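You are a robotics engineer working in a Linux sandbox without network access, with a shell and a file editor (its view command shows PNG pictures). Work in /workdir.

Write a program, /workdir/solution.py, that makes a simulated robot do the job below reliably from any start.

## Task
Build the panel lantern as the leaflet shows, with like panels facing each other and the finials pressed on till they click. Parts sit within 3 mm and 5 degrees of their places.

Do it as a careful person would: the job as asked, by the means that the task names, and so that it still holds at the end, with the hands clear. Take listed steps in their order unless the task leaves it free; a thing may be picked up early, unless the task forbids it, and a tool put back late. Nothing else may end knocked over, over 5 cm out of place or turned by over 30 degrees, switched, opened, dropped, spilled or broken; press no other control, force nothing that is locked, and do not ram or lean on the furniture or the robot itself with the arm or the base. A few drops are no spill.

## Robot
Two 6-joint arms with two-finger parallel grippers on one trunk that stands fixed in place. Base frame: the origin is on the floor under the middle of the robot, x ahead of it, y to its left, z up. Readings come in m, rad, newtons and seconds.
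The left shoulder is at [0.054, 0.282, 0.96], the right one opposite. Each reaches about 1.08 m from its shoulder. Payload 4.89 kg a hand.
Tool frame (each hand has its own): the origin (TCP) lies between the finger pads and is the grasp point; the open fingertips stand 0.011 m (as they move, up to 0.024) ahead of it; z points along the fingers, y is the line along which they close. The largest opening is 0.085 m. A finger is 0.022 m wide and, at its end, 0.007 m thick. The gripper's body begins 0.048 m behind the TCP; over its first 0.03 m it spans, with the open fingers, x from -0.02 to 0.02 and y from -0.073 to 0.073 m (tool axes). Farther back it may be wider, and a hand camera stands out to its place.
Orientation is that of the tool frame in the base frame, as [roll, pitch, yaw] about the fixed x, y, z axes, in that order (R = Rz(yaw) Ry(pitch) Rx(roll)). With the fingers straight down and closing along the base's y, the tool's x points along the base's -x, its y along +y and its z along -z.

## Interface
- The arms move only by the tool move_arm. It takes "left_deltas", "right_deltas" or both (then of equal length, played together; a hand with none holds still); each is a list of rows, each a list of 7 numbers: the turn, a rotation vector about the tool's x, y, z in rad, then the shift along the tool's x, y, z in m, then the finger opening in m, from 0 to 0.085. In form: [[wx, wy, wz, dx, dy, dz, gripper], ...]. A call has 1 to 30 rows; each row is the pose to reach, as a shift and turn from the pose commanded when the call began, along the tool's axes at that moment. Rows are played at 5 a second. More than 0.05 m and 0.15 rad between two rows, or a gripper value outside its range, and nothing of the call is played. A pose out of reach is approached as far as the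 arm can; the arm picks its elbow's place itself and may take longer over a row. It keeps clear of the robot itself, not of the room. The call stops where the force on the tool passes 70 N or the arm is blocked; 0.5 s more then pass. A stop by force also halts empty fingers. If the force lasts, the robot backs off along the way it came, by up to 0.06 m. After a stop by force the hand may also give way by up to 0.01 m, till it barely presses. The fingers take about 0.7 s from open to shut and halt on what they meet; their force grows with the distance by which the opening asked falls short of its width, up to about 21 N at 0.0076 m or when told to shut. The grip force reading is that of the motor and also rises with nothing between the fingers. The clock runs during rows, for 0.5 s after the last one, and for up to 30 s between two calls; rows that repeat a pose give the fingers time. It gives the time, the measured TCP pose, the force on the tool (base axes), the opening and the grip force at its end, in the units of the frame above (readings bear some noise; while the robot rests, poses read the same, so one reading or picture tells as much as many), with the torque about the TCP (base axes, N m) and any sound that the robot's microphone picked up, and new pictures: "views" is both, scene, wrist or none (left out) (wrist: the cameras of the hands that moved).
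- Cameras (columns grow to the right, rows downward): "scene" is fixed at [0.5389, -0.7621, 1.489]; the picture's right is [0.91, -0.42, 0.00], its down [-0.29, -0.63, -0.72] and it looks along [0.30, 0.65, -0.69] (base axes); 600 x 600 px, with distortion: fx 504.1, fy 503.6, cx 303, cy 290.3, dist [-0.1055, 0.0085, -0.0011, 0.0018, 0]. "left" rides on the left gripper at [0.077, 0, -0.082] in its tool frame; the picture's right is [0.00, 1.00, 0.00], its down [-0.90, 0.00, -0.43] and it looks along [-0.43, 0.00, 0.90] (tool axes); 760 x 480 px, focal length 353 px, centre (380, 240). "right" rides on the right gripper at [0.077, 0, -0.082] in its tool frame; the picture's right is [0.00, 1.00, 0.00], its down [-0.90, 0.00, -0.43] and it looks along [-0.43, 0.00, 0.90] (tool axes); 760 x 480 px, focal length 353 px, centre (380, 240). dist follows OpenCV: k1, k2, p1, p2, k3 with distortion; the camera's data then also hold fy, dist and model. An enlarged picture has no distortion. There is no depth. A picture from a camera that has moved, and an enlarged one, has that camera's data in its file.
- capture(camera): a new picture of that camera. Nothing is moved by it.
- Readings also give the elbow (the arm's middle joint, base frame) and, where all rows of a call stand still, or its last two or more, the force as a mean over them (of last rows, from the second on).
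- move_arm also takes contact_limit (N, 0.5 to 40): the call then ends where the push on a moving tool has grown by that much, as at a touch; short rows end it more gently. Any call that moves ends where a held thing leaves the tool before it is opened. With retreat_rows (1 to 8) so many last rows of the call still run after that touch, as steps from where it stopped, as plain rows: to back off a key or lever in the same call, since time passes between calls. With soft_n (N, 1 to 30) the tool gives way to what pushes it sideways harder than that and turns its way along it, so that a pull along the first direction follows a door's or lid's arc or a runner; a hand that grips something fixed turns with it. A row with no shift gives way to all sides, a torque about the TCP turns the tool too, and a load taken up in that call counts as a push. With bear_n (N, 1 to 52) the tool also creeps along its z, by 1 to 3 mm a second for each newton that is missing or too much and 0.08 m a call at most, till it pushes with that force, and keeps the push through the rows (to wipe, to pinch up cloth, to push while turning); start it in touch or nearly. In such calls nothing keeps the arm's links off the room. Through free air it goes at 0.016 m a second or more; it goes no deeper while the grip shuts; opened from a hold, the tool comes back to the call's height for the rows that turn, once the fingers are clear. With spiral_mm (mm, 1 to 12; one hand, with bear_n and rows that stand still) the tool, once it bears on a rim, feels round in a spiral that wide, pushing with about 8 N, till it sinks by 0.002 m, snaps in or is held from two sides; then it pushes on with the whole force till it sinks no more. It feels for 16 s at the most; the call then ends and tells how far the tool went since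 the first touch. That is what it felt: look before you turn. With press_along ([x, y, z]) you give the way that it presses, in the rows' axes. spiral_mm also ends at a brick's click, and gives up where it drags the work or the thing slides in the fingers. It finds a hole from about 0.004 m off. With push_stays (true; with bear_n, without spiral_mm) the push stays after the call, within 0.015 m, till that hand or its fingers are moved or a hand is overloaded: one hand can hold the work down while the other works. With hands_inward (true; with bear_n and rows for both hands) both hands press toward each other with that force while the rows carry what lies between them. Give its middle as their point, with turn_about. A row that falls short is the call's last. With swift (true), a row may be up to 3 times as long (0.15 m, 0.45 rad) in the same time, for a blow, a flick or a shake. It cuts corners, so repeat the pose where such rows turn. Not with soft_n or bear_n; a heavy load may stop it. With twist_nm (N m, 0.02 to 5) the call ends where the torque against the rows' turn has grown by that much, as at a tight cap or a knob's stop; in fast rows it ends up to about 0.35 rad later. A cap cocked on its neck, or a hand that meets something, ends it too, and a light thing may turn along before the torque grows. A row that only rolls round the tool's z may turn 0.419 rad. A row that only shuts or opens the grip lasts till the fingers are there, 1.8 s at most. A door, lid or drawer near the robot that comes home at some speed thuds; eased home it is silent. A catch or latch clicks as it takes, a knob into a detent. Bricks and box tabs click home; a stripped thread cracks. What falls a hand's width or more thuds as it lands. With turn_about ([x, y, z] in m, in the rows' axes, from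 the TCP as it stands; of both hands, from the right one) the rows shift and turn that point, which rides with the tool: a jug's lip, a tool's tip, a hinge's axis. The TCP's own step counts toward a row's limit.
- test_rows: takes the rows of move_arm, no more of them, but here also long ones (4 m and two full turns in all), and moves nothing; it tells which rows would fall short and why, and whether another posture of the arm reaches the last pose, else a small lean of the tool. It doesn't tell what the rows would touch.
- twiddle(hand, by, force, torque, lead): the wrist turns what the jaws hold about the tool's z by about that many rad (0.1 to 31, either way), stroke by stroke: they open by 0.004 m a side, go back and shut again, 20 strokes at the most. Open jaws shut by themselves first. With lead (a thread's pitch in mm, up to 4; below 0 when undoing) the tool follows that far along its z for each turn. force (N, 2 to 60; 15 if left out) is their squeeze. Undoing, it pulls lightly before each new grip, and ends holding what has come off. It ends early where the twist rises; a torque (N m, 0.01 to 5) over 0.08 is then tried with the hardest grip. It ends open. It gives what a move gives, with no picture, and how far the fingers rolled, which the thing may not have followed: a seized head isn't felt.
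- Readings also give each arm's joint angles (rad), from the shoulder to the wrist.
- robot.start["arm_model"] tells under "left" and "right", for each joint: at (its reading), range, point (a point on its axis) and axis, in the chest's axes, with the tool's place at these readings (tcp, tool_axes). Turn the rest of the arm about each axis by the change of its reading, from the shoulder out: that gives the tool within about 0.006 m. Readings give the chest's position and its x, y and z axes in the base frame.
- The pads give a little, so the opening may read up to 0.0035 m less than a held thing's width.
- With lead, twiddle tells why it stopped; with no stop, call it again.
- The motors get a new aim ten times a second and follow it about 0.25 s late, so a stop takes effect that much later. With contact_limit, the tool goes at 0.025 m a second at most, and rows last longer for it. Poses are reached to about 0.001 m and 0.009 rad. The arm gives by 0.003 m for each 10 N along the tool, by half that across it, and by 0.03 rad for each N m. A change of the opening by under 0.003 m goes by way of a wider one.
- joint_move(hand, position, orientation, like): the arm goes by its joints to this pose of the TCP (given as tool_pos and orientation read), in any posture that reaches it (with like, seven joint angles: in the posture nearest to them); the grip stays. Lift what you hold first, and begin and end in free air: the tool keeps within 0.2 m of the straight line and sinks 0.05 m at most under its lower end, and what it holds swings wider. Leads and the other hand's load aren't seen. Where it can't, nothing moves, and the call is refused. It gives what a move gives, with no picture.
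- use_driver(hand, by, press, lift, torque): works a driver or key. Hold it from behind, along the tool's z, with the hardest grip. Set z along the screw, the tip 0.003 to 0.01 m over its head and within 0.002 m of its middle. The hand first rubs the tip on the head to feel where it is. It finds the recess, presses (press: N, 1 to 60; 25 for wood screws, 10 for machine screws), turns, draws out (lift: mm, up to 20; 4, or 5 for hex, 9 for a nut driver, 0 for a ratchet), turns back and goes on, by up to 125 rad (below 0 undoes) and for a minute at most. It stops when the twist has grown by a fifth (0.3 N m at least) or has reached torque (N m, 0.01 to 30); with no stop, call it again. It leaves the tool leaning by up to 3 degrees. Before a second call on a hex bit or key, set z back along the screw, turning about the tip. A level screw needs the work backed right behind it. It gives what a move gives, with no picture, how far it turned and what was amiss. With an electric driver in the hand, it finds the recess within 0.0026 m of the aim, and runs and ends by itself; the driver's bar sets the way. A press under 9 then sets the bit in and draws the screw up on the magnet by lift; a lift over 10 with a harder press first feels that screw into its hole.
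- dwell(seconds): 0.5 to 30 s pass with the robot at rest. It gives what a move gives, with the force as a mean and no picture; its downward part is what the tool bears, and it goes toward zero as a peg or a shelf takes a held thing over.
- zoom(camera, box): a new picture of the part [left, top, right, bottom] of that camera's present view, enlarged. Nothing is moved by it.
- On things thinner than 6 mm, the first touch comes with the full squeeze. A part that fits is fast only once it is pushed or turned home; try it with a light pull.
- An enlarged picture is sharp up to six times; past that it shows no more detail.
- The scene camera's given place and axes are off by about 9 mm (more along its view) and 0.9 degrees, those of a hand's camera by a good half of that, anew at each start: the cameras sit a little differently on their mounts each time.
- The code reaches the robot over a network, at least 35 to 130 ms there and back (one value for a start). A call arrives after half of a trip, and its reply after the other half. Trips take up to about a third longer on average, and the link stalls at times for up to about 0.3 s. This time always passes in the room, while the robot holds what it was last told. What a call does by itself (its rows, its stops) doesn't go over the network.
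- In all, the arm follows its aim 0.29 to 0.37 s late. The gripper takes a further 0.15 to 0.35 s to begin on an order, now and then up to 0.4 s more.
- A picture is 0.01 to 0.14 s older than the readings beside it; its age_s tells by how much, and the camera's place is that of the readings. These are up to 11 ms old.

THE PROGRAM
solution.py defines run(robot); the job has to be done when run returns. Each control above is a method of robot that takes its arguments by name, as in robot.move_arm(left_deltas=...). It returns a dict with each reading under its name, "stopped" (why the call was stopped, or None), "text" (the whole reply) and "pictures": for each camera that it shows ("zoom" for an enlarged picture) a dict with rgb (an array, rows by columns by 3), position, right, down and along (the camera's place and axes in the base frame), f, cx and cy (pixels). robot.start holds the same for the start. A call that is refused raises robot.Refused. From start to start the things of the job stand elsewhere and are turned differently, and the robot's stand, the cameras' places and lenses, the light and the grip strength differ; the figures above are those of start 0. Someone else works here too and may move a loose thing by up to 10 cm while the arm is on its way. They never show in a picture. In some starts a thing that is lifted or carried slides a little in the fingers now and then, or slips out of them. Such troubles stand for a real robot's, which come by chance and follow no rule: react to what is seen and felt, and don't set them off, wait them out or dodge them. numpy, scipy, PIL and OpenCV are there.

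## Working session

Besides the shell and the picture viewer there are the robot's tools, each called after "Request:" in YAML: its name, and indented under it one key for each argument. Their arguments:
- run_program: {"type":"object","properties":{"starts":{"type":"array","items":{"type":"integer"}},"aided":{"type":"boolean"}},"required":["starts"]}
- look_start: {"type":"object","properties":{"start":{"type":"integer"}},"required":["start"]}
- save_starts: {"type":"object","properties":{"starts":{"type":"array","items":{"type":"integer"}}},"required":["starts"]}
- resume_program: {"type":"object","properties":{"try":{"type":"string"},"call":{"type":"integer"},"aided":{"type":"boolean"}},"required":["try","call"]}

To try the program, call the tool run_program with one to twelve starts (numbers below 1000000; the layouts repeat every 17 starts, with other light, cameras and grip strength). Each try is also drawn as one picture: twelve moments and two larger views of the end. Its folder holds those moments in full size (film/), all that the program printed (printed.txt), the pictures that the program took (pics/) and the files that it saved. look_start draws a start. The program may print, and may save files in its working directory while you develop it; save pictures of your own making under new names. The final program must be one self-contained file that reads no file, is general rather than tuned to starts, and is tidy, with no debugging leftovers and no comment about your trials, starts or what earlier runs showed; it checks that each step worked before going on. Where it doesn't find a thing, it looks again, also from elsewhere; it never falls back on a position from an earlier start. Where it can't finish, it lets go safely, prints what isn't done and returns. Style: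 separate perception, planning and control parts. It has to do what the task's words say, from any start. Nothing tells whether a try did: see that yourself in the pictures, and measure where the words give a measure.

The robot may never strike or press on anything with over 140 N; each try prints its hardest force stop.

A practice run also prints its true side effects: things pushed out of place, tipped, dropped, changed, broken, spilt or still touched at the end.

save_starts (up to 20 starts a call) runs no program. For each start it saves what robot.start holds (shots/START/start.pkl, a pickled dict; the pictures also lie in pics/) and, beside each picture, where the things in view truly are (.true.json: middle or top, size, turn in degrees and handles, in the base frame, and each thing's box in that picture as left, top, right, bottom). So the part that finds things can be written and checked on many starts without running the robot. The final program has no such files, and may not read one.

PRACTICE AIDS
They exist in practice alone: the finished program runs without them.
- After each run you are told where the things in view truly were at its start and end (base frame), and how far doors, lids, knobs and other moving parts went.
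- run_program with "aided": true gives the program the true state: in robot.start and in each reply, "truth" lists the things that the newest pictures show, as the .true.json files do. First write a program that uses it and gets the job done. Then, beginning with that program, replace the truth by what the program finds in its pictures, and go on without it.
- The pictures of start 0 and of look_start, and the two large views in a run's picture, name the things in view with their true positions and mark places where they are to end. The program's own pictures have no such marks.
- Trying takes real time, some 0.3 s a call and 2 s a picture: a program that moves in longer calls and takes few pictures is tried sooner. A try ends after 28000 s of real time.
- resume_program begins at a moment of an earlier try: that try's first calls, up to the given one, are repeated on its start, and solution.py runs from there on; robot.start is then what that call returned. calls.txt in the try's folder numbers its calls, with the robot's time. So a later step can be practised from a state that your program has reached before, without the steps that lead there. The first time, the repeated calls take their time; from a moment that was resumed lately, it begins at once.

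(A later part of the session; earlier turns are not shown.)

```bash
cd /workdir/work && cp -r src src_027 && wc -l src/*.py && ls && cat src/g_job.py
```

```text
   157 src/a_geometry.py
   214 src/b_parts.py
   104 src/c1_robot.py
    55 src/c2_scene.py
   225 src/d1_views.py
   188 src/d2_survey.py
    72 src/d3_fallen.py
   342 src/e1_grasps.py
   125 src/e2_paths.py
   157 src/f1_arm.py
   193 src/f2_hands.py
   300 src/g_job.py
  2132 total
ba1.py
base.py
big.py
build.py
cal.pkl
col1.py
d102.png
d103.png
d104.png
d106.png
d108.png
d109.png
d110.png
d111.png
d112.png
d114.png
d117.png
d118.png
data.py
dev.py
e10.py
e11.py
e12.py
e13.py
e14.py
e15.py
e16.py
e17.py
e8.py
e9.py
ed.py
ev.sh
kin.py
layouts.py
lg.sh
m.png
m0.png
m1.png
m2.png
mont.py
o1.txt
o2.txt
p1.txt
p2.txt
reach1.py
rec.py
sol.py
src
src_019
src_021
src_027
src_v0
st.py
t_8.py
t_bias.py
t_bl.py
t_brown.py
t_brown2.py
t_cal.py
t_col.py
t_det.py
t_dim.py
t_dr.py
t_dr2.py
t_edge.py
t_err.py
t_far.py
t_far2.py
t_far3.py
t_fin.py
t_gam.py
t_hunt.py
t_kf.py
t_kf2.py
t_l1.py
t_ov.py
t_plan.py
t_r0.py
t_rail.py
t_sc.py
t_sl.py
t_sl2.py
t_slide.py
t_sp.py
t_sup.py
t_w.py
t_w2.py
t_w3.py
viz.py
x_drop.py
x_flat.py
x_inj.py
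x_rack.py
# ======================================================================================
# The job
# ======================================================================================

LOOSE_PARTS = {DIFFUSER: 1, CHIMNEY: 1, CANDLE: 1, FINIAL: 4}  # large ones first: they hide small ones
OVERVIEWS = ((0.68, 0.27, 1.17), (0.6, 0.2, 1.3), (0.75, 0.4, 1.25))  # places of the left camera
CALIBRATION_VIEWS = ((-10, 0, 0.3), (35, 22, 0.27), (-30, 30, 0.4), (-75, 8, 0.29), (10, 35, 0.33), (-45, 5, 0.36))
TABLE_PATCHES = [(x, y) for x in (-0.15, 0.12) for y in (-0.42, -0.14, 0.14, 0.42)]
TRIES = 8


class Job:
    def __init__(self, robot):
        self.scene = Scene()
        self.hands = Hands(robot, self.scene)
        self.failures = []  # the transfers that went wrong in the present step

    def survey(self):
        """Finds the board, calibrates the cameras on it and finds all parts."""
        scene, views = self.scene, self.find_board()
        scene.unexplored = carried(join(block((-0.3, 0.3), (-0.7, 0.7), (TABLE_LEVEL, 0.065)),
                                        block((0.2, 0.5), (-0.5, 0.5), (TABLE_LEVEL, 0.26))), scene.site)
        racked = join(*(part.boxes for part in scene.parts if part.shape not in (BASE, HOLDERS)))
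        for plan in (CALIBRATION_VIEWS[:4], CALIBRATION_VIEWS[4:]):
            views += self.calibration_views(plan)
            poses = calibrate(views, scene.site, carried(racked, np.linalg.inv(scene.site)))
            if poses:
                break
        else:
            raise Mishap('the base is not seen well enough')
        scene.lay_out(poses[BASE])
        scene.lay_out(poses[BASE], rack_colours(views, scene))
        scene.parts.append(Part(CROWN, poses[CROWN]))
        scene.parts += filter(None, [find_leaflet(views, scene)])
        for shape, count in LOOSE_PARTS.items():
            find_parts(shape, count, spots(shape, views, scene)[:count + 2], views, scene)
        for shape, count in LOOSE_PARTS.items():
            self.search(shape, count, scene.site[:3, 3], views)
        scene.unexplored = join()

    def find_board(self):
        axes = turn(EY, 8) @ FINGERS_DOWN
        views = []
        for x, y, z in OVERVIEWS:
            for side, arm in self.hands.arms.items():
                pose = moved(axes, (x, SIDES[side] * y - 0.05, z) - apply(axes, CAMERA_MOUNT[:3, 3]))
                if self.hands.travel(arm, pose):
                    views.append(self.hands.look(arm))
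                    arm.camera.balance(views[-1].rgb)
            site = find_board(views[-2:])
            if site is not None:
                self.scene.lay_out(site)
                return views[-2:]
        raise Mishap('the board is not to be seen')

    def calibration_views(self, plan):
        views = []
        for side, arm in self.hands.arms.items():
            self.hands.park(self.hands.other(arm))
            for heading, tilt, distance in plan:
                axes = turn(UP, SIDES[side] * heading) @ turn(EY, -tilt) @ FINGERS_DOWN
                pose = moved(axes, apply(self.scene.site, -0.04 * EY) - apply(axes @ CAMERA_MOUNT, distance * UP))
                if self.hands.travel(arm, pose):
                    views.append(self.hands.look(arm))
        return views

    def search(self, shape, count, near, views=()):
        """Looks over the table, from `near` outward, until so many loose parts of this shape are known."""
        scene, views, tried = self.scene, list(views), [np.full(3, np.inf)]
        patches = sorted(scene.floor(*np.transpose(TABLE_PATCHES)), key=lambda patch: np.linalg.norm(patch - near))
        for patch in [None if views else np.r_[near[:2], patches[0][2]], *patches]:
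            if len(scene.loose(shape)) >= count:
                break
            region = None if patch is None else corners(box(patch, (0.2, 0.24, 0.02)))
            fresh = [] if patch is None else self.hands.views_of(region, 0.32, 2, enlarged=False, steepness=0.75)
            views += fresh
            for spot in spots(shape, views, scene)[:count + 1] if shape in BULK else ():
                if len(scene.loose(shape)) < count and np.linalg.norm(tried - spot, axis=1).min() > 0.015:
                    tried.append(spot)
                    find_parts(shape, 1, [spot], self.close_views(shape, spot), scene)
            if fresh and len(scene.loose(shape)) < count:
                self.track_down(shape, patch + 0.05 * UP, fresh)

    def track_down(self, shape, near, views):
        """Adds a part to the scene that the views show near this point, however it lies."""
        scene = self.scene
        part, vote = hunt(shape, near, 0.09, views, scene)
        for _ in range(2):
            if vote < 0.2:
                return
            scene.parts.append(part)
            views = views[-3:] + self.hands.views_of(part.points, 0.26, 3, part)
            scene.parts.remove(part)
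            part, vote = hunt(shape, part.middle, 0.03, views, scene)
            found = settle(part, views, scene)
            if found.score > SURE:
                scene.parts.append(Part(shape, found.pose, astray=True))
                return

    def close_views(self, shape, spot, subject=None):
        size = 1.3 * max(BULK[shape][1], shape.height)
        return self.hands.views_of(corners(box(spot + size / 2 * UP, np.full(3, size))), 0.2, 2, subject)

    def inspect(self, part):
        """Takes a close look at a part. Returns whether it is there."""
        scene = self.scene
        floor = scene.floor(*apply(np.linalg.inv(scene.site), part.middle)[:2])
        if part.shape in BULK and part.points[:, 2].min() < floor[2] + 0.015:
            found = identify(part.shape, floor, self.close_views(part.shape, floor, part), scene.things(part))
            part.pose = found.pose if found.score > SURE else part.pose
            return found.score > SURE
        views = self.hands.views_of(part.points, 0.25, 2, part)
        heights = np.outer((0, 0.008, 0.016, 0.024, 0.032), UP)
        return refit(part, views, scene, 0.0012, 1.5, least=0.45, shifts=heights).score > 0.45

    def locate(self, part, poses):
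        """Looks for a part at these poses, and returns whether it is at one of them. If it isn't, it is
        struck from the scene and searched for on the table."""
        near = part.middle
        for pose in poses:
            part.pose = pose
            if self.inspect(part):
                return True
        self.scene.parts.remove(part)
        self.search(part.shape, len(self.scene.loose(part.shape)) + 1, near)
        return False

    def sits(self, part, place, views):
        """Whether the part is in its place. Where the views do not show that, a closer look decides."""
        expected = part.pose
        found = refit(part, views, self.scene, 0.001, 1.2, least=0.4, shifts=np.outer((0, 0.007), UP))
        return (found.score > 0.4 and place.holds(part)) or (self.locate(part, [expected]) and place.holds(part))

    def plan(self, part, places):
        """The best transfer to the first of the places that allows one. Grips that have failed count less."""
        obstacles = self.scene.obstacles(part)
        picks = plan_picks(part, obstacles)
        for pick in picks:
            pick.cost += 0.7 * sum(map(pick.resembles, self.failures))
        transfers = (transfer for place in places for transfer in plan_transfers(picks, place, obstacles)[:6])
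        return next((transfer for transfer in transfers if has_route(transfer, obstacles)), None)

    def choose(self, seat):
        """The loose part that is best taken to the seat. One that is nearly in it comes first, and so does
        one that is astray, unless it has to wait till the others are out of its way."""
        def distance(part):
            return np.linalg.norm(part.middle - Part(seat.shape, seat.home).middle)

        parts = sorted(self.scene.loose(seat.shape), key=distance)
        if len(parts) == 1 or distance(parts[0]) < 0.05:
            return parts[0]
        for part in parts:
            if part.astray and (distance(part) < 0.12 or plan_picks(part, self.scene.obstacles(part))):
                return part
        transfers = [transfer for part in parts if (transfer := self.plan(part, [seat]))]
        return min(transfers, key=lambda t: t.cost + distance(t.part)).part if transfers else parts[0]

    def carry_out(self, transfer):
        """Moves a part to its place, and returns whether it sits there."""
        hands, part, place = self.hands, transfer.part, transfer.place
        arm = hands.arms[transfer.side]
        origin, home = part.pose @ transfer.pick_turn, place.home @ transfer.place_turn
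        try:
            hands.pick(transfer)
            hands.insert(transfer)
        except Mishap:
            self.failures.append(transfer)
            self.recover(transfer, origin, home)
            raise
        arm.let_go(transfer.how.opening)
        if part.shape is FINIAL and place.posts and not arm.clicked:
            raise Mishap('the finial has come loose again')
        part.pose, part.astray, views = home, False, hands.both_views(part.points)
        refit_supports(place.supports[:1], views, self.scene)
        return self.sits(part, place, views)

    def recover(self, transfer, origin, home):
        """Leaves the hand empty and clear after a mishap, and finds out where the part is."""
        arm, part, place = self.hands.arms[transfer.side], transfer.part, None
        if arm.load:
            back = Spot(part.shape, origin, max(transfer.lift - SLIDE - 0.01, 0.008))
            spots = free_spots(self.scene, part)
            place = self.hands.put_down(transfer, [back, *spots] if part.shape in BULK else [*spots, back])
        arm.let_go(transfer.how.opening)
        if place:
            part.astray = part.astray and place is back
        poses = (place.home,) if place else (origin, home)
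        self.locate(part, [pose for pose in poses if np.hypot(*(Part(part.shape, pose).middle - part.middle)[:2]) < 0.04])

    def set_aside(self, part):
        transfer = self.plan(part, free_spots(self.scene, part))
        if transfer:
            self.carry_out(transfer)
        return transfer is not None

    def drag_free(self, part):
        """Drags a part that is astray to where it can be taken. Returns whether there was a way to."""
        for side, touch, by in itertools.islice(plan_drags(part, self.scene), 6) if part.astray else ():
            if self.hands.drag(side, touch, by):
                part.pose = moved(part.pose, by)
                self.locate(part, [])
                return True
        return False

    def clear_the_way(self):
        """Fetches the finials that the finished lantern would put out of reach."""
        for part in self.scene.loose(FINIAL):
            picks = plan_picks(part, join(self.scene.obstacles(part), finished_lantern(self.scene)))
            if min((pick.cost for pick in picks), default=np.inf) > 2.5 and self.locate(part, [part.pose]):
                self.set_aside(part)

    def install(self, shape, number):
        """Makes one try at a step of the leaflet, or at what has to be done before it."""
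        scene, seat = self.scene, Seat(self.scene, shape, number)
        if not scene.loose(shape):
            self.search(shape, 1, scene.site[:3, 3])
        if not scene.loose(shape):
            raise Mishap(f'no {shape.name} is to be found')
        part = self.choose(seat)
        if shape in BULK and not self.locate(part, [part.pose]):
            raise Mishap(f'the {shape.name} is not where it was')
        if shape is FINIAL or not seat.holds(part):
            transfer = self.plan(part, [seat])
            if not transfer or (part.astray and transfer.style[0]):
                if self.make_room(part) or not transfer:
                    raise Mishap(f'the {shape.name} cannot be taken straight to its place')
            if not self.carry_out(transfer):
                raise Mishap(f'the {shape.name} does not sit in its place')
        scene.built[shape, number] = part

    def make_room(self, part):
        """Sets a part aside, or else the nearest loose part that can be. Returns whether there was one."""
        def distance(other):
            return np.linalg.norm(other.middle - part.middle)

        others = [other for shape in HANDLING for other in self.scene.loose(shape)
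                  if other is part or other.astray or shape in BULK]
        near = sorted((other for other in others if distance(other) < 0.15), key=distance)
        return any(self.set_aside(other) or self.drag_free(other) for other in near)

    def review_frame(self):
        """Looks over the open lantern, and takes back the steps whose parts are found elsewhere."""
        scene = self.scene
        views = self.hands.views_of(apply(scene.base.pose, corners(box(0.07 * UP, np.full(3, 0.14)))), 0.28, 2)
        refit_supports([scene.base], views, scene)
        for step, part in list(scene.built.items()):
            if fit(part.shape, part.pose, views, scene.things(part), 0.001, 1.2).refuted:
                count = len(scene.loose(part.shape))
                del scene.built[step]
                if not self.locate(part, [part.pose]) and len(scene.loose(part.shape)) == count:
                    scene.parts.append(part)
                    scene.built[step] = part

    def review_top(self):
        """Looks over the top of the lantern, and takes back the steps whose parts have been put out of place."""
        scene, crown = self.scene, self.scene.built[CROWN, 0]
        views = self.hands.views_of(np.vstack([crown.points, crown.points + 0.025 * UP]), 0.24, 2, crown)
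        refit_supports([crown], views, scene)
        for step, part in list(scene.built.items()):
            if part.shape in (DIFFUSER, FINIAL):
                del scene.built[step]
                if self.sits(part, Seat(scene, *step), views):
                    scene.built[step] = part

    def assemble(self):
        """Takes the steps that are not done yet, in their order."""
        built, tries = self.scene.built, dict.fromkeys(BUILD_ORDER, 0)
        while step := next((step for step in BUILD_ORDER if step not in built), None):
            tries[step] += 1
            if tries[step] > TRIES:
                raise Mishap(f'the {step[0].name} could not be fitted')
            try:
                self.install(*step)
                self.failures = []
            except Mishap as mishap:
                print(f'Trying again: {mishap}.')
                if built and (CROWN, 0) not in built:
                    self.review_frame()

    def build(self):
        self.survey()
        with contextlib.suppress(Mishap):
            self.clear_the_way()
        for _ in range(2):
            if len(self.scene.built) < len(BUILD_ORDER):
                self.assemble()
                self.review_top()


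def run(robot):
    job = Job(robot)
    try:
        job.build()
    except Mishap as mishap:
        print(f'Giving up: {mishap}.')
    for arm in job.hands.arms.values():
        with contextlib.suppress(Mishap):
            job.hands.park(arm)
    missing = [shape.name for shape, number in BUILD_ORDER if (shape, number) not in job.scene.built]
    print(f'Not done: {", ".join(missing)}.' if missing else 'The lantern is built.')
```

```bash
cd /workdir/work && cat src/f2_hands.py
```

```text
# ======================================================================================
# Control: both arms in the scene
# ======================================================================================

ARM_MARGIN = 0.015  # extra room that is kept between the arms
ENTRY_FORCE, DRAG_FORCE, SEATING_FORCE, CLICK_FORCES = 2, 3, 5, (3, 6, 12)  # newtons
MEASURES, PLUNGES = 5, 7  # how often a load is measured at its place, and tried after each time


class Hands:
    """Moving about, looking, taking and setting down."""

    def __init__(self, robot, scene):
        self.scene = scene
        self.arms = {side: Arm(robot, side) for side in SIDES}

    def other(self, arm):
        return next(other for other in self.arms.values() if other is not arm)

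    def nearer(self, point):
        return self.arms['left' if point[1] > 0 else 'right']

    def look(self, arm, points=None):
        return arm.look(points, join(arm.bulk(), self.other(arm).bulk()))

    def both_views(self, points):
        return [self.look(arm, points) for arm in self.arms.values()]

    def route(self, arm, goal, beyond=()):
        """A way to the goal, if there is one and the other arm leaves it and the poses beyond it free."""
        other = grown(self.other(arm).bulk(), ARM_MARGIN)
        if clearance(arm_boxes(arm.side, np.array([goal, *beyond]), arm.hand, arm.load_boxes), other).min() < 0.005:
            return None
        obstacles = join(self.scene.obstacles(arm.load), other)
        return plan_route(arm.side, arm.aim, goal, arm.hand, arm.load_boxes, obstacles)

    def park(self, arm):
        """Takes an arm out of the way. Returns whether it has moved there."""
        route = distance_between(arm.pose, HOMES[arm.side]) > 0.02 and self.route(arm, HOMES[arm.side])
        return bool(route) and arm.swing_through(route)

    def travel(self, arm, goal, beyond=(), opening=None):
        """Takes the arm to the goal; the other one makes room if need be. Returns whether it got there."""
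        if opening is not None and opening < arm.opening:
            arm.set_fingers(opening)
        route = self.route(arm, goal, beyond)
        if not route and not self.other(arm).load and self.park(self.other(arm)):
            route = self.route(arm, goal, beyond)
        if not (route and arm.swing_through(route)):
            return False
        arm.set_fingers(arm.opening if opening is None else opening)
        return True

    def face(self, arm, points, distance, earlier=(), subject=None, ahead=(), steepness=0.35):
        """Takes the arm to a place with a good view of the points, across the earlier lines of sight and
        clear of the poses that the other arm has ahead of it. Returns whether it found one."""
        other = self.other(arm)
        obstacles = join(self.scene.obstacles(), grown(other.bulk(*ahead), ARM_MARGIN))
        blockers = join(self.scene.things(subject), other.bulk())
        poses = plan_views(arm.side, arm.aim, points, distance, earlier, obstacles, blockers, steepness)
        return any(self.travel(arm, pose, opening=WIDE_OPEN) for pose in poses[:5])

    def views_of(self, points, distance, count, subject=None, steepness=0.6, enlarged=True):
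        """Views of the points from so many sides."""
        middle, views = points.mean(0), []
        for _ in range(count):
            earlier = [unit(middle - view.eye) for view in views]
            for arm in (self.nearer(middle), self.other(self.nearer(middle))):
                if self.face(arm, points, distance, earlier, subject, steepness=steepness):
                    views.append(self.look(arm, points if enlarged else None))
                    break
        return views

    def pick(self, transfer):
        """Takes the part and lifts it free."""
        arm, part = self.arms[transfer.side], transfer.part
        beyond = [transfer.pick, transfer.lifted]
        if not self.travel(arm, withdrawn(transfer.pick), beyond, transfer.how.opening):
            raise Mishap(f'there is no way to the {part.shape.name}')
        found = refit(part, [self.look(arm, part.points)], self.scene, (0.0007, 0.0007, 0.0003), 0.5)
        if found.refuted:
            raise Mishap(f'the {part.shape.name} is not where it was')
        goal, near = transfer.pick, withdrawn(transfer.pick, 0.6)
        arrived = arm.play([*between(arm.aim, near, 0.005), *between(near, goal, 0.004)], contact_limit=4)
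        if not arrived and distance_between(arm.pose, goal) > 0.003:
            raise Mishap(f'the hand met something on its way to the {part.shape.name}')
        arm.grasp(part, transfer.grip, goal, 0.005 + 0.02 * abs(transfer.pitch[1, 2]))
        if not arm.move(moved(arm.aim, transfer.lift * UP), 0.004, contact_limit=10):
            raise Mishap(f'the {part.shape.name} does not come free')

    def drag(self, side, touch, by):
        """Presses the shut fingertips on a part and draws it along. Returns whether the hand got there."""
        arm = self.arms[side]
        if not self.travel(arm, withdrawn(touch), [touch, moved(touch, by)], 0.0):
            return False
        if arm.move(moved(touch, 0.005 * UP), 0.005, contact_limit=ENTRY_FORCE):
            arm.move(moved(touch, -0.008 * UP), 0.001, contact_limit=ENTRY_FORCE)
            arm.move(moved(arm.aim, by), 0.005, bear_n=DRAG_FORCE, press_along=(-arm.aim[2, :3]).tolist())
        arm.move(withdrawn(arm.aim), 0.008)
        return True

    def measure(self, arm, place):
        """Finds the load in the fingers, and what it is to be set on, in the same two pictures. Returns the
        fits of the latter. The load may have slid downward, as the hand is now or as it was at the grasp."""
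        part = arm.load
        views = self.both_views(np.vstack([part.points, place.points]))
        supports = refit_supports(place.supports, views, self.scene)
        now, then = (arm.pose[:3, :3] @ unit(pose[2, :3] * [-1, 0, -1]) for pose in (arm.pose, arm.grasped_at))
        ways = [now, then] if angle_between(now, then) > 20 else [now]
        slides = [length * way for way in ways for length in (0.002, 0.01, 0.018, 0.026)]
        if refit(part, views, self.scene, (0.0013, 0.0005, 0.0013), (0.7, 1.5, 1), arm.pose, 0.35, slides).score < 0.45:
            refit(part, views, self.scene, (0.003, 0.001, 0.003), (1.5, 5, 1.5), arm.pose, 0.45, slides)
        arm.grip = np.linalg.solve(part.pose, arm.pose)
        return supports

    def insert(self, transfer):
        """Carries the load to its place and feels it in, until it is as deep as it has to be."""
        arm, place, part = self.arms[transfer.side], transfer.place, transfer.part
        helper, tools = self.other(arm), transfer.track @ arm.grip
        ahead = [*tools, withdrawn(tools[-1])]
        if not self.travel(arm, tools[0], ahead):
            raise Mishap(f'there is no way to the place of the {part.shape.name}')
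        points = np.vstack([place.points, *[part.middle] * 4])
        sights = [UP, part.pose[:3, 0]] if part.shape in PANELS else [unit(points.mean(0) - arm.eye)]
        for _ in range(MEASURES):
            self.face(helper, points, 0.22, sights, part, ahead)
            sights.append(unit(points.mean(0) - helper.eye))
            supports = self.measure(arm, place)
            if part.shape is not FINIAL and any(found.refuted for found in supports[1:]):
                raise Mishap('a post is not where it was')
            if joints_for(arm.side, transfer.track @ arm.grip)[1].min() < 0:
                raise Mishap(f'the {part.shape.name} has slid so that its place is out of reach')
            for pose in transfer.track[:2]:
                arm.move(pose @ arm.grip)
            if self.feel_in(arm, transfer) and self.send_home(arm, transfer):
                return
            arm.rise(transfer.track)
        raise Mishap(f'the {part.shape.name} does not go in')

    def feel_in(self, arm, transfer):
        """Lowers the load lightly, at one point after another round the mouth, until it engages.
        Gives up at once where it meets something too high up: then it is not where it was measured."""
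        search = Search()
        for _ in range(PLUNGES):
            _, _, mouth, engaged, _ = moved(transfer.track, search.offset)
            arm.lower(ENTRY_FORCE, (moved(mouth, 0.003 * UP), 0.003), (moved(mouth, -0.003 * UP), 0.001))
            tried = (arm.load.pose - mouth)[:3, 3] + search.offset
            if tried[2] > 0.004:
                break
            if tried[2] < -0.002 and arm.lower(ENTRY_FORCE + 1, (engaged, 0.0015)) < 0.0015:
                return True
            search.rule_out(tried)
            arm.rise([moved(mouth, max(0.003, tried[2] + 0.003) * UP), mouth, engaged])
        return False

    def send_home(self, arm, transfer):
        """Takes an engaged load down the rest of its way. Returns whether it got there."""
        place, part = transfer.place, arm.load
        if part.shape in PANELS and place.posts:
            span = np.linalg.norm(np.subtract(*place.tops))
            self.measure(arm, place)
            if np.linalg.norm(np.subtract(*place.tops)) > span + 0.002:
                return False  # it has missed a groove and pushes the posts apart
        *_, engaged, end = transfer.track
        end = moved(end, (part.pose - engaged)[:3, 3] * [1, 1, 0] * (part.shape not in PANELS))
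        if transfer.style[0]:
            return arm.lower(SEATING_FORCE, (end, 0.004)) < 0.004
        if (part.pose - end)[2, 3] > 0.008 and arm.lower(SEATING_FORCE, (moved(end, 0.004 * UP), 0.004)) > 0.004:
            return False
        if part.shape is FINIAL and place.posts:
            for force in CLICK_FORCES:
                if not arm.clicked:
                    arm.lower(force, (moved(end, -0.001 * (1 + force) * UP), 0.001))
            return arm.clicked
        arm.lower(ENTRY_FORCE + 1, (moved(end, -0.004 * UP), 0.001))
        return (part.pose - end)[2, 3] < max(0.004, 0.07 * place.depth)

    def put_down(self, transfer, places):
        """Sets the load down in the first of the places that the present grip allows, and returns that.
        Failing this, it lowers the load until it rests on something."""
        arm, part = self.arms[transfer.side], transfer.part
        obstacles, held = self.scene.obstacles(part), [replace(transfer, grip=arm.grip)]
        options = (option for place in places for option in plan_transfers(held, place, obstacles))
        for option in itertools.islice(options, 2):
            with contextlib.suppress(Mishap):
                if arm.load:
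                    self.insert(option)
                    return option.place
        if arm.load:
            arm.lower(ENTRY_FORCE, (moved(part.pose, -0.25 * UP), 0.004))
        return None
```

```bash
cd /workdir/work && cat src/e1_grasps.py src/c2_scene.py
```

```text
# ======================================================================================
# Planning: where the parts belong, and how to take them there
# ======================================================================================

BUILD_ORDER = [(CANDLE, 0), (CHIMNEY, 0), *((POST, k) for k in range(4)), (BLUE_PANEL, 0), (BLUE_PANEL, 1),
               (RED_PANEL, 2), (RED_PANEL, 3), (CROWN, 0), (DIFFUSER, 0), *((FINIAL, k) for k in range(4))]
SLOTS = ((0, 1), (2, 3), (0, 2), (1, 3))  # the pairs of posts between which the panels go
PANELS = (BLUE_PANEL, RED_PANEL)
CROWN_LEVEL = SHOULDER - TENON
# By how much each part sinks into its place, and at which height over it it is measured.
SINKING = {CANDLE: (RING_HEIGHT, 0.033), CHIMNEY: (RING_HEIGHT, 0.067), POST: (TENON, 0.045),
           **{panel: (CROWN_LEVEL, 0.149) for panel in PANELS}, CROWN: (POST_HEIGHT - SHOULDER, 0.046),
           DIFFUSER: (PLUG_HEIGHT, 0.033), FINIAL: (0.012, 0.034)}
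# How far above its place a panel may be let go and by how much it may lean, the gentlest way first.
PANEL_STYLES = ((0, 0), (0.012, 0), (0.024, 0), (0.024, 1.5), (0.04, 2), (0.055, 2.5), (0.07, 2.7))


def drawn_seat(shape, number):
    """A part's place in the frame of the base."""
    posts = np.multiply(QUADRANTS, PITCH)
    if shape in PANELS:
        a, b = posts[list(SLOTS[number])]
        return shift(*(a + b) / 2) @ turn(UP, 90 * (a[0] == b[0]))
    return {POST: shift(*posts[number], -TENON), CROWN: shift(z=CROWN_LEVEL),
            DIFFUSER: shift(z=CROWN_LEVEL + CROWN_HEIGHT - PLUG_HEIGHT),
            FINIAL: shift(*posts[number], CROWN_LEVEL + CROWN_HEIGHT)}.get(shape, np.eye(4))


def spanning(frame_near, drawn, measured):
    """The frame, shifted and turned on the level, that lays the drawn points best on the measured ones."""
    a, b = (points[:, :2] - points[:, :2].mean(0) for points in (drawn, apply(np.linalg.inv(frame_near), measured)))
    turned = frame_near @ turn(UP, np.degrees(np.arctan2(np.sum(a[:, 0] * b[:, 1] - a[:, 1] * b[:, 0]), np.sum(a * b))))
    return moved(turned, (measured - apply(turned, drawn)).mean(0) * [1, 1, 0])


class Spot:
    """A plain place where a part may be set down. Its pose is given in the frame of its support, if any."""

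    posts, aside, styles = (), 0, ((0, 0),)

    def __init__(self, shape, pose, depth=0.008, supports=()):
        self.shape, self.pose, self.supports = shape, pose, supports
        self.depth, self.hover = depth, depth + SLIDE + 0.01

    @property
    def home(self):
        """The part's pose when it is in."""
        return self.supports[0].pose @ self.pose if self.supports else self.pose

    @property
    def mouth(self):
        """The part's pose when it begins to go in."""
        return moved(self.home, self.depth * UP)

    @property
    def points(self):
        """The region where the part meets its place, to be looked at."""
        own = Part(self.shape, self.mouth).points
        low, high = own.min(0), own.max(0)
        return corners(block(*zip(low - (0.008, 0.008, 0), (*high[:2] + 0.008, low[2] + 0.025))))

    def track(self, drop=0.0, lean=0.0):
        """The part's poses on its way in: to be measured, hovering, entering, engaged and to be let go.
        At the end of the arm's reach a panel leans toward the robot, and its posts give way with it."""
        home, mouth = self.home, self.mouth
        axis = EX * np.sign(home[0, 1])
        hovering = moved(mouth @ turn(axis, 2.6 * lean), (self.hover - self.depth) * UP)
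        leaning = home @ turn(axis, lean) @ np.linalg.inv(home)
        return np.array([moved(hovering, self.aside), hovering, mouth @ turn(axis, 1.5 * lean),
                         leaning @ moved(mouth, -min(0.03, 0.7 * self.depth) * UP), leaning @ moved(home, drop * UP)])

    def holds(self, part):
        """Whether the part sits here. It cannot be too low, so that is put down to the pictures."""
        offset = part.middle - Part(self.shape, self.home).middle
        offset[2] = max(offset[2] - 0.0007, 0)
        tilt = angle_between((part.pose @ self.shape.turns)[:, :3, 2], self.home[:3, 2]).min()
        return np.linalg.norm(offset) < 0.0027 and tilt < 4.2


class Seat(Spot):
    """A part's place on the lantern, as given by the parts that are there already."""

    def __init__(self, scene, shape, number):
        self.scene, self.shape, self.number = scene, shape, number
        self.depth, self.hover = SINKING[shape]
        posts = {CROWN: range(4), FINIAL: [number]}.get(shape, SLOTS[number] if shape in PANELS else [])
        self.posts = [scene.built[POST, k] for k in posts]
        self.supports = [scene.built[CROWN, 0] if shape in (DIFFUSER, FINIAL) else scene.base, *self.posts]
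        self.drawn_posts = np.array([drawn_seat(POST, k)[:3, 3] for k in posts])
        if shape in PANELS:
            self.aside, self.styles = 0.022 * unit(scene.base.pose[:3, 3] - self.home[:3, 3]), PANEL_STYLES

    @property
    def tops(self):
        return np.array([apply(post.pose, POST_HEIGHT * UP) for post in self.posts])

    @property
    def home(self):
        frame_below = self.supports[0].pose @ np.linalg.inv(drawn_seat(self.supports[0].shape, 0))
        home = frame_below @ drawn_seat(self.shape, self.number)
        return moved(home, (self.tops[0] - home[:3, 3]) * [1, 1, 0]) if self.shape is FINIAL else home

    @property
    def mouth(self):
        """Posts have some play, so it is their pins or the tops of their grooves that count."""
        if len(self.posts) < 2:
            return super().mouth
        meeting = self.tops
        if self.shape in PANELS:
            grooves = [post.pose @ POST.turns @ (0.007, 0, SHOULDER, 1) for post in self.posts]
            meeting = np.array([min(ends[:, :3], key=lambda end: np.linalg.norm(end - meeting.mean(0))) for ends in grooves])
        below = spanning(self.scene.base.pose, self.drawn_posts, meeting)
        return moved(below @ drawn_seat(self.shape, self.number), self.depth * UP)


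@dataclass(eq=False)
class Handling:
    """A family of grips."""
    width: float  # of the part between the pads
    opening: float
    grips: np.ndarray = None  # tool poses in the part's frame
    costs: np.ndarray = None
    pitches: np.ndarray = None  # of the tool from its grip as it takes the part, which then swings into line
    sag: float = 0.0  # by which the part may hang lower for that


def handling(shape, width, tilts, floors, overshoots=(0.009,), spots=(np.eye(4),), spare=0.018, toll=0):
    """All grips that lean by one of the tilts, with the pads' lowest corner at one of the floors and
    their tips so far past one of the spots. What comes earlier in each list is preferred."""
    found, breadth = [], np.ptp(corners(shape.boxes)[:, 0])
    for tilt, roll, *options in itertools.product(tilts, (0, 180), *map(enumerate, (floors, overshoots, spots))):
        ranks, (floor, overshoot, spot) = zip(*options)
        height = floor + overshoot * np.cos(np.radians(tilt)) + FINGER_WIDTH / 2 * np.sin(np.radians(tilt))
        grip = spot @ shift(z=height) @ turn(EY, -tilt) @ FINGERS_DOWN @ turn(UP, roll)
        cost = toll + np.dot(ranks, (0.3, 0.4, 0)) + 1.3 * abs(spot[0, 3]) / breadth + ((tilt - 30) / 55) ** 2
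        found.append((grip @ shift(z=overshoot - fingertips(width)), cost))
    grips, costs = map(np.array, zip(*found))
    free = clearance(carried(hand_boxes(width + 0.004), grips), shape.boxes) > 0.002
    return Handling(width, width + spare, grips[free], costs[free], np.tile(np.eye(4), (free.sum(), 1, 1)))


def scooping(opening=0.02):
    """Shallow grips on the edges of a panel that lies low. The hand is pitched to keep off the floor
    as one finger goes under the edge."""
    half, found = PANEL_WIDTH / 2, []
    edges = [*(shift(x, 0, PANEL_HEIGHT) for x in (0, -0.03)),
             *(shift(-half, 0, z) @ turn(EY, -90) for z in (0.06, 0.095)),
             shift(0.005 - half, 0, PANEL_HEIGHT - 0.005) @ turn(EY, -45)]
    for edge, roll, depth, pitch in itertools.product(edges, (0, 180), (0.016, 0.011, 0.007), (0, 15, 27, 36, 45, 54)):
        to_edge = shift(z=fingertips(PANEL_THICKNESS) - depth)
        grip = edge @ FINGERS_DOWN @ turn(UP, roll) @ np.linalg.inv(to_edge)
        for sign in (-1, 1):
            pitched = to_edge @ turn(EX, sign * pitch) @ shift(y=sign * 0.007) @ np.linalg.inv(to_edge)
            if clearance(carried(whole_hand(opening), (grip @ pitched)[None]), RED_PANEL.boxes) > 0.001:
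                found.append((grip, 3 - 100 * depth + (pitch / 45) ** 2, pitched))
    return Handling(PANEL_THICKNESS, opening, *map(np.array, zip(*found)), sag=0.085)


HANDLING = {
    CANDLE: handling(CANDLE, 0.038, range(0, 91, 15), [0.0095]),
    CHIMNEY: handling(CHIMNEY, 0.0508, range(0, 91, 15), [0.035]),
    POST: handling(POST, 0.018, (25, 40, 55, 70, 80, 90), (0.1, 0.075), (0.009, 0.004)),
    CROWN: handling(CROWN, 0.033, range(0, 61, 15), [-0.004], [0], [shift(y=-0.0586), shift(y=0.0586)]),
    DIFFUSER: handling(DIFFUSER, 0.018, range(0, 61, 15), [0.012], spots=[turn(UP, by) for by in range(0, 90, 15)]),
    FINIAL: handling(FINIAL, 0.02, (22, *range(0, 136, 15)), [0.003], (0.009, 0.006, 0.003), [shift(), shift(0.005)]),
    **dict.fromkeys(PANELS, handling(RED_PANEL, PANEL_THICKNESS, (0, 15, 30, 45, 55, 65, 71, 76),
                                     PANEL_HEIGHT - np.array([0.048, 0.036, 0.026, 0.018, 0.011]),
                                     spots=[shift(x) for x in (0, -0.015, -0.028, -0.04)]))}
MAKESHIFT = {  # further grips, for parts that are astray
    POST: handling(POST, 0.018, range(45, 136, 15), (0.09, 0.115, 0.07, 0.05, 0.03), (0.004, -0.001), spare=0.009, toll=1),
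    CROWN: handling(CROWN, 0.033, range(0, 46, 15), (-0.004, 0.0025), [0],
                    [shift(x, y) for x in (0, -0.02, 0.02) for y in (-0.0586, 0.0586)], spare=0.011, toll=1),
    **dict.fromkeys(PANELS, scooping())}
LEAST_REACH = 0.004


def withdrawn(poses, share=1.0):
    """The tool poses drawn back and up in the plane of the pads, from where the hand comes to a part."""
    closing = poses[..., :3, 1]
    return moved(poses, 0.06 * share * unit(unit(UP - closing * closing[..., 2:]) - poses[..., :3, 2]))


def reach_cost(slack):
    return np.where(slack > LEAST_REACH, 2 * ramp(slack, 0.06, 0) ** 2, np.inf)


def station_costs(side, how, shut, obstacles):
    """The cost of each track of tool poses, at whose last pose a part is taken or left."""
    opened = np.stack([withdrawn(shut[:, -1], share) for share in (0, 0.4, 1)], 1)
    costs = reach_cost(joints_for(side, np.concatenate([shut, opened], 1))[1].min(1))
    for stations, opening in ((opened, how.opening), (shut, how.width)):
        for fingers, least, ample in ((True, 0.0008, 0.005), (False, 0.003, 0.014)):
            live = np.isfinite(costs)
            stack = stations[live].reshape(-1, 4, 4)
            bulk = carried(finger_boxes(opening), stack) if fingers else arm_boxes(side, stack, hand_boxes(opening))
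            gaps = clearance(bulk, obstacles, ample).reshape(-1, stations.shape[1]).min(1)
            costs[live] += np.where(gaps > least, (0.3 if fingers else 0.7) * ramp(gaps, ample, least), np.inf)
    return costs


def best_turns(side, how, track, turns, grips, obstacles):
    """For each grip, which of a part's equivalent turns suits the arm best on this track, and its cost."""
    tools = track @ turns[:, None] @ grips[:, None, None]
    costs = station_costs(side, how, tools.reshape(-1, *track.shape), obstacles).reshape(tools.shape[:2])
    costs += 0.05 * abs(joints_for(side, tools[:, :, -1])[0] - joints_for(side, HOMES[side])[0]).sum(-1)
    costs += 0.5 * (turns[:, 2, 2] < 0)
    return turns[costs.argmin(1)], costs.min(1)


def free_height(part, obstacles):
    """How far a part has to go straight up to be free."""
    heights = np.array([0.015, 0.02, 0.03, 0.045, 0.06, 0.09, 0.12, 0.135, 0.15, 0.16])
    lifted = carried(part.shape.boxes, moved(part.pose, np.outer(heights, UP)))
    return min(heights[clearance(lifted, obstacles) > 0.006], default=heights[-1])


@dataclass
class Transfer:
    cost: float
    side: str
    part: Part
    how: Handling
    grip: np.ndarray  # the tool's pose in the part's frame, after the part's turn at either end
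    pick_turn: np.ndarray
    pitch: np.ndarray  # of the tool as it takes the part
    lift: float
    place: Spot = None
    place_turn: np.ndarray = None
    style: tuple = (0, 0)

    @property
    def pick(self):
        return self.part.pose @ self.pick_turn @ self.grip @ self.pitch

    @property
    def lifted(self):
        return moved(self.pick, self.lift * UP)

    @property
    def track(self):
        return self.place.track(*self.style) @ self.place_turn

    def resembles(self, other):
        return self.side == other.side and distance_between(self.grip @ self.pitch, other.grip @ other.pitch) < 0.03


def plan_picks(part, obstacles):
    """The ways in which the arms can take the part."""
    shape, height, picks = part.shape, free_height(part, obstacles) + SLIDE, []
    families = [HANDLING[shape], MAKESHIFT[shape]] if part.astray and shape in MAKESHIFT else [HANDLING[shape]]
    for how, side in itertools.product(families, SIDES):
        track = moved(part.pose, np.outer((1, 0.25, 0), (height + how.sag) * UP))
        turns, costs = best_turns(side, how, track, shape.turns, how.grips @ how.pitches, obstacles)
        picks += [Transfer(cost, side, part, how, *option, height + how.sag)
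                  for cost, *option in zip(costs + how.costs, how.grips, turns, how.pitches) if cost < np.inf]
    return picks


def plan_transfers(picks, place, obstacles):
    """The picks by which a part can also be taken to this place, the best first."""
    transfers, families = [], dict.fromkeys((pick.side, pick.how) for pick in picks)
    for style, (side, how) in itertools.product(place.styles, families):
        toll, bound = np.dot(style, (80, 0.5)), min((transfer.cost for transfer in transfers), default=np.inf)
        chosen = [pick for pick in picks if (pick.side, pick.how) == (side, how) and pick.cost + toll < bound + 1]
        if chosen:
            grips = np.array([pick.grip for pick in chosen])
            turns, costs = best_turns(side, how, place.track(*style), place.shape.turns, grips, obstacles)
            transfers += [replace(pick, cost=pick.cost + cost + toll, place=place, place_turn=place_turn, style=style)
                          for pick, place_turn, cost in zip(chosen, turns, costs) if cost < np.inf]
    return sorted(transfers, key=lambda transfer: transfer.cost)


DRAG_LENGTHS = (0.012, 0.03, 0.06, 0.09, 0.12, 0.16, 0.22)
DRAG_TURNS = np.array([turn(UP, heading) @ turn(EY, -tilt) @ FINGERS_DOWN @ turn(UP, roll) @ shift(z=-fingertips(0))
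                       for heading in range(0, 360, 30) for tilt in (0, 22, 45) for roll in (0, 180)])


def touches_on(part, site):
    """Tool poses in which the shut fingertips rest on top of a part."""
    eyes = [part.middle + share * (point - part.middle) + UP for point in part.points for share in (0.4, 0.75)]
    tops = [eye - UP * drop for eye in eyes if (drop := first_hits(eye, -UP[None], part.boxes)[0]) < np.inf]
    turns = frame(axes=site[:3, :3]) @ DRAG_TURNS
    turns = moved(turns, np.outer(abs(turns[:, 2, 0]), FINGER_WIDTH / 2 * UP))
    return np.concatenate([moved(turns, top) for top in np.unique(np.round(tops, 3), axis=0)])


def plan_drags(part, scene):
    """Ways to drag a part to where it can be taken, the shortest first: the arm, its pose and its shift."""
    obstacles, touches = scene.obstacles(part), touches_on(part, scene.site)
    least = min(clearance(part.boxes[None], obstacles)[0], 0) - 0.002
    for length, heading in itertools.product(DRAG_LENGTHS, range(0, 360, 30)):
        by = length * (scene.site @ turn(UP, heading))[:3, 0]
        steps = np.outer(np.linspace(1, 0, 2 + int(length / 0.02)), by)
        there = replace(part, pose=moved(part.pose, by))
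        if (apply(np.linalg.inv(scene.site), there.middle)[0] < TABLE_X[0] + 0.025
                or clearance(carried(part.boxes, frame(steps)), obstacles).min() < least
                or len(plan_picks(there, obstacles)) < 5):
            continue
        tracks = np.stack([withdrawn(moved(touches, by)), *(moved(touches, step) for step in steps)], 1)
        ahead = ((touches @ shift(z=fingertips(0)))[:, :3, 3] - part.middle) @ unit(by)
        for side in SIDES:
            costs = station_costs(side, Handling(0, 0), tracks, obstacles) + 2 * touches[:, 2, 2] + 10 * abs(ahead + 0.015)
            if costs.min() < np.inf:
                yield side, touches[costs.argmin()], by


def finished_lantern(scene):
    return join(*(carried(shape.boxes, scene.base.pose @ drawn_seat(shape, k)) for shape, k in BUILD_ORDER))


def holder_spots(scene, part):
    """The empty places in the holders that take such a part. A panel may also stand on its side."""
    shape, spots = part.shape, []
    if shape in PANELS:
        sideways = shift(z=PANEL_WIDTH / 2) @ turn(EY, 90) @ shift(z=-PANEL_HEIGHT / 2)
        spots = [Spot(shape, way, SLOT_DEPTH, [slot]) for way in (np.eye(4), sideways) for slot in scene.loose(SLOT)]
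    elif shape is POST:
        spots = [Spot(shape, scene.site @ rest, TENON) for rest in POST_RESTS]
    elif shape is CROWN:
        spots = [Spot(shape, scene.site @ CROWN_REST)]
    return [spot for spot in spots
            if clearance(carried(shape.boxes, spot.track()[:2]), scene.things(part)).min() > 0.005]


def floor_spots(scene, part):
    """Places for the part on the board in front of the base: the most open ones upright, then as it lies."""
    floor = scene.floor(*np.reshape(np.meshgrid((-0.165, -0.135), np.arange(-0.33, 0.09, 0.03)), (2, -1)))
    floor = floor[np.linalg.norm(floor - part.middle, axis=1) > 0.05]
    ways = [turn(EX, 90), turn(EX, -90)] if part.shape is POST else [np.eye(4)]
    for axes in (*((scene.site @ way)[:3, :3] for way in ways), *[part.pose[:3, :3]] * (part.shape in BULK)):
        there = Part(part.shape, frame(axes=axes))
        foot = (*there.middle[:2], corners(there.boxes)[:, 2].min())
        poses = moved(there.pose, floor - foot)
        room = clearance(carried(part.shape.boxes, poses), scene.things(part), 0.04)
        best = np.argsort(0.1 * abs(floor[:, 1]) - room)[:3]
        yield from (Spot(part.shape, poses[k]) for k in best if room[k] > 0.012)


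def free_spots(scene, part):
    return [*holder_spots(scene, part), *(floor_spots(scene, part) if part.shape in (POST, *BULK) else ())]


# ======================================================================================
# The scene: what is known to stand where
# ======================================================================================

@dataclass(eq=False)
class Part:
    shape: Shape
    pose: np.ndarray
    astray: bool = False  # whether it has fallen, and lies by chance

    @property
    def boxes(self):
        return carried(self.shape.boxes, self.pose)

    @property
    def middle(self):
        return apply(self.pose, UP * self.shape.height / 2)

    @property
    def points(self):
        """The corners of a box round the part, and its middle."""
        own = corners(self.shape.boxes)
        return np.vstack([apply(self.pose, corners(block(*zip(own.min(0), own.max(0))))), self.middle])


class Scene:
    def __init__(self):
        self.site, self.base = None, Part(BASE, None)  # the board's frame; the base starts out in it
        self.parts = []
        self.built = {}  # (shape, number of its place) -> part
        self.unexplored = block((0.55, 1.5), (-1, 1), (0.5, 0.96))  # space to keep out of till it is seen

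    def lay_out(self, site, panels=(RED_PANEL,) * 4):
        """Puts the board at this site, with the base and the full racks on it."""
        self.site = self.base.pose = site
        plan = [(HOLDERS, np.eye(4)), *zip(panels, PANEL_RESTS), *((SLOT, rest) for rest in PANEL_RESTS),
                *((POST, rest) for rest in POST_RESTS)]
        self.parts = [self.base, *(Part(shape, site @ rest) for shape, rest in plan)]

    def loose(self, shape):
        return [part for part in self.parts if part.shape is shape and part not in self.built.values()]

    def things(self, *without):
        return join(*(part.boxes for part in self.parts if part not in without))

    def obstacles(self, *without):
        room = join() if self.site is None else carried(ROOM, self.site)
        return join(room, self.unexplored, self.things(*without))

    def floor(self, x, y):
        """The points on the board or the table at these places of the board's plan."""
        on_board = (x > BOARD_X[0]) & (x < BOARD_X[1]) & (abs(y) < BOARD_Y[1])
        return apply(self.site, np.stack([x, y, np.where(on_board, BOARD_LEVEL, TABLE_LEVEL)], -1))
```

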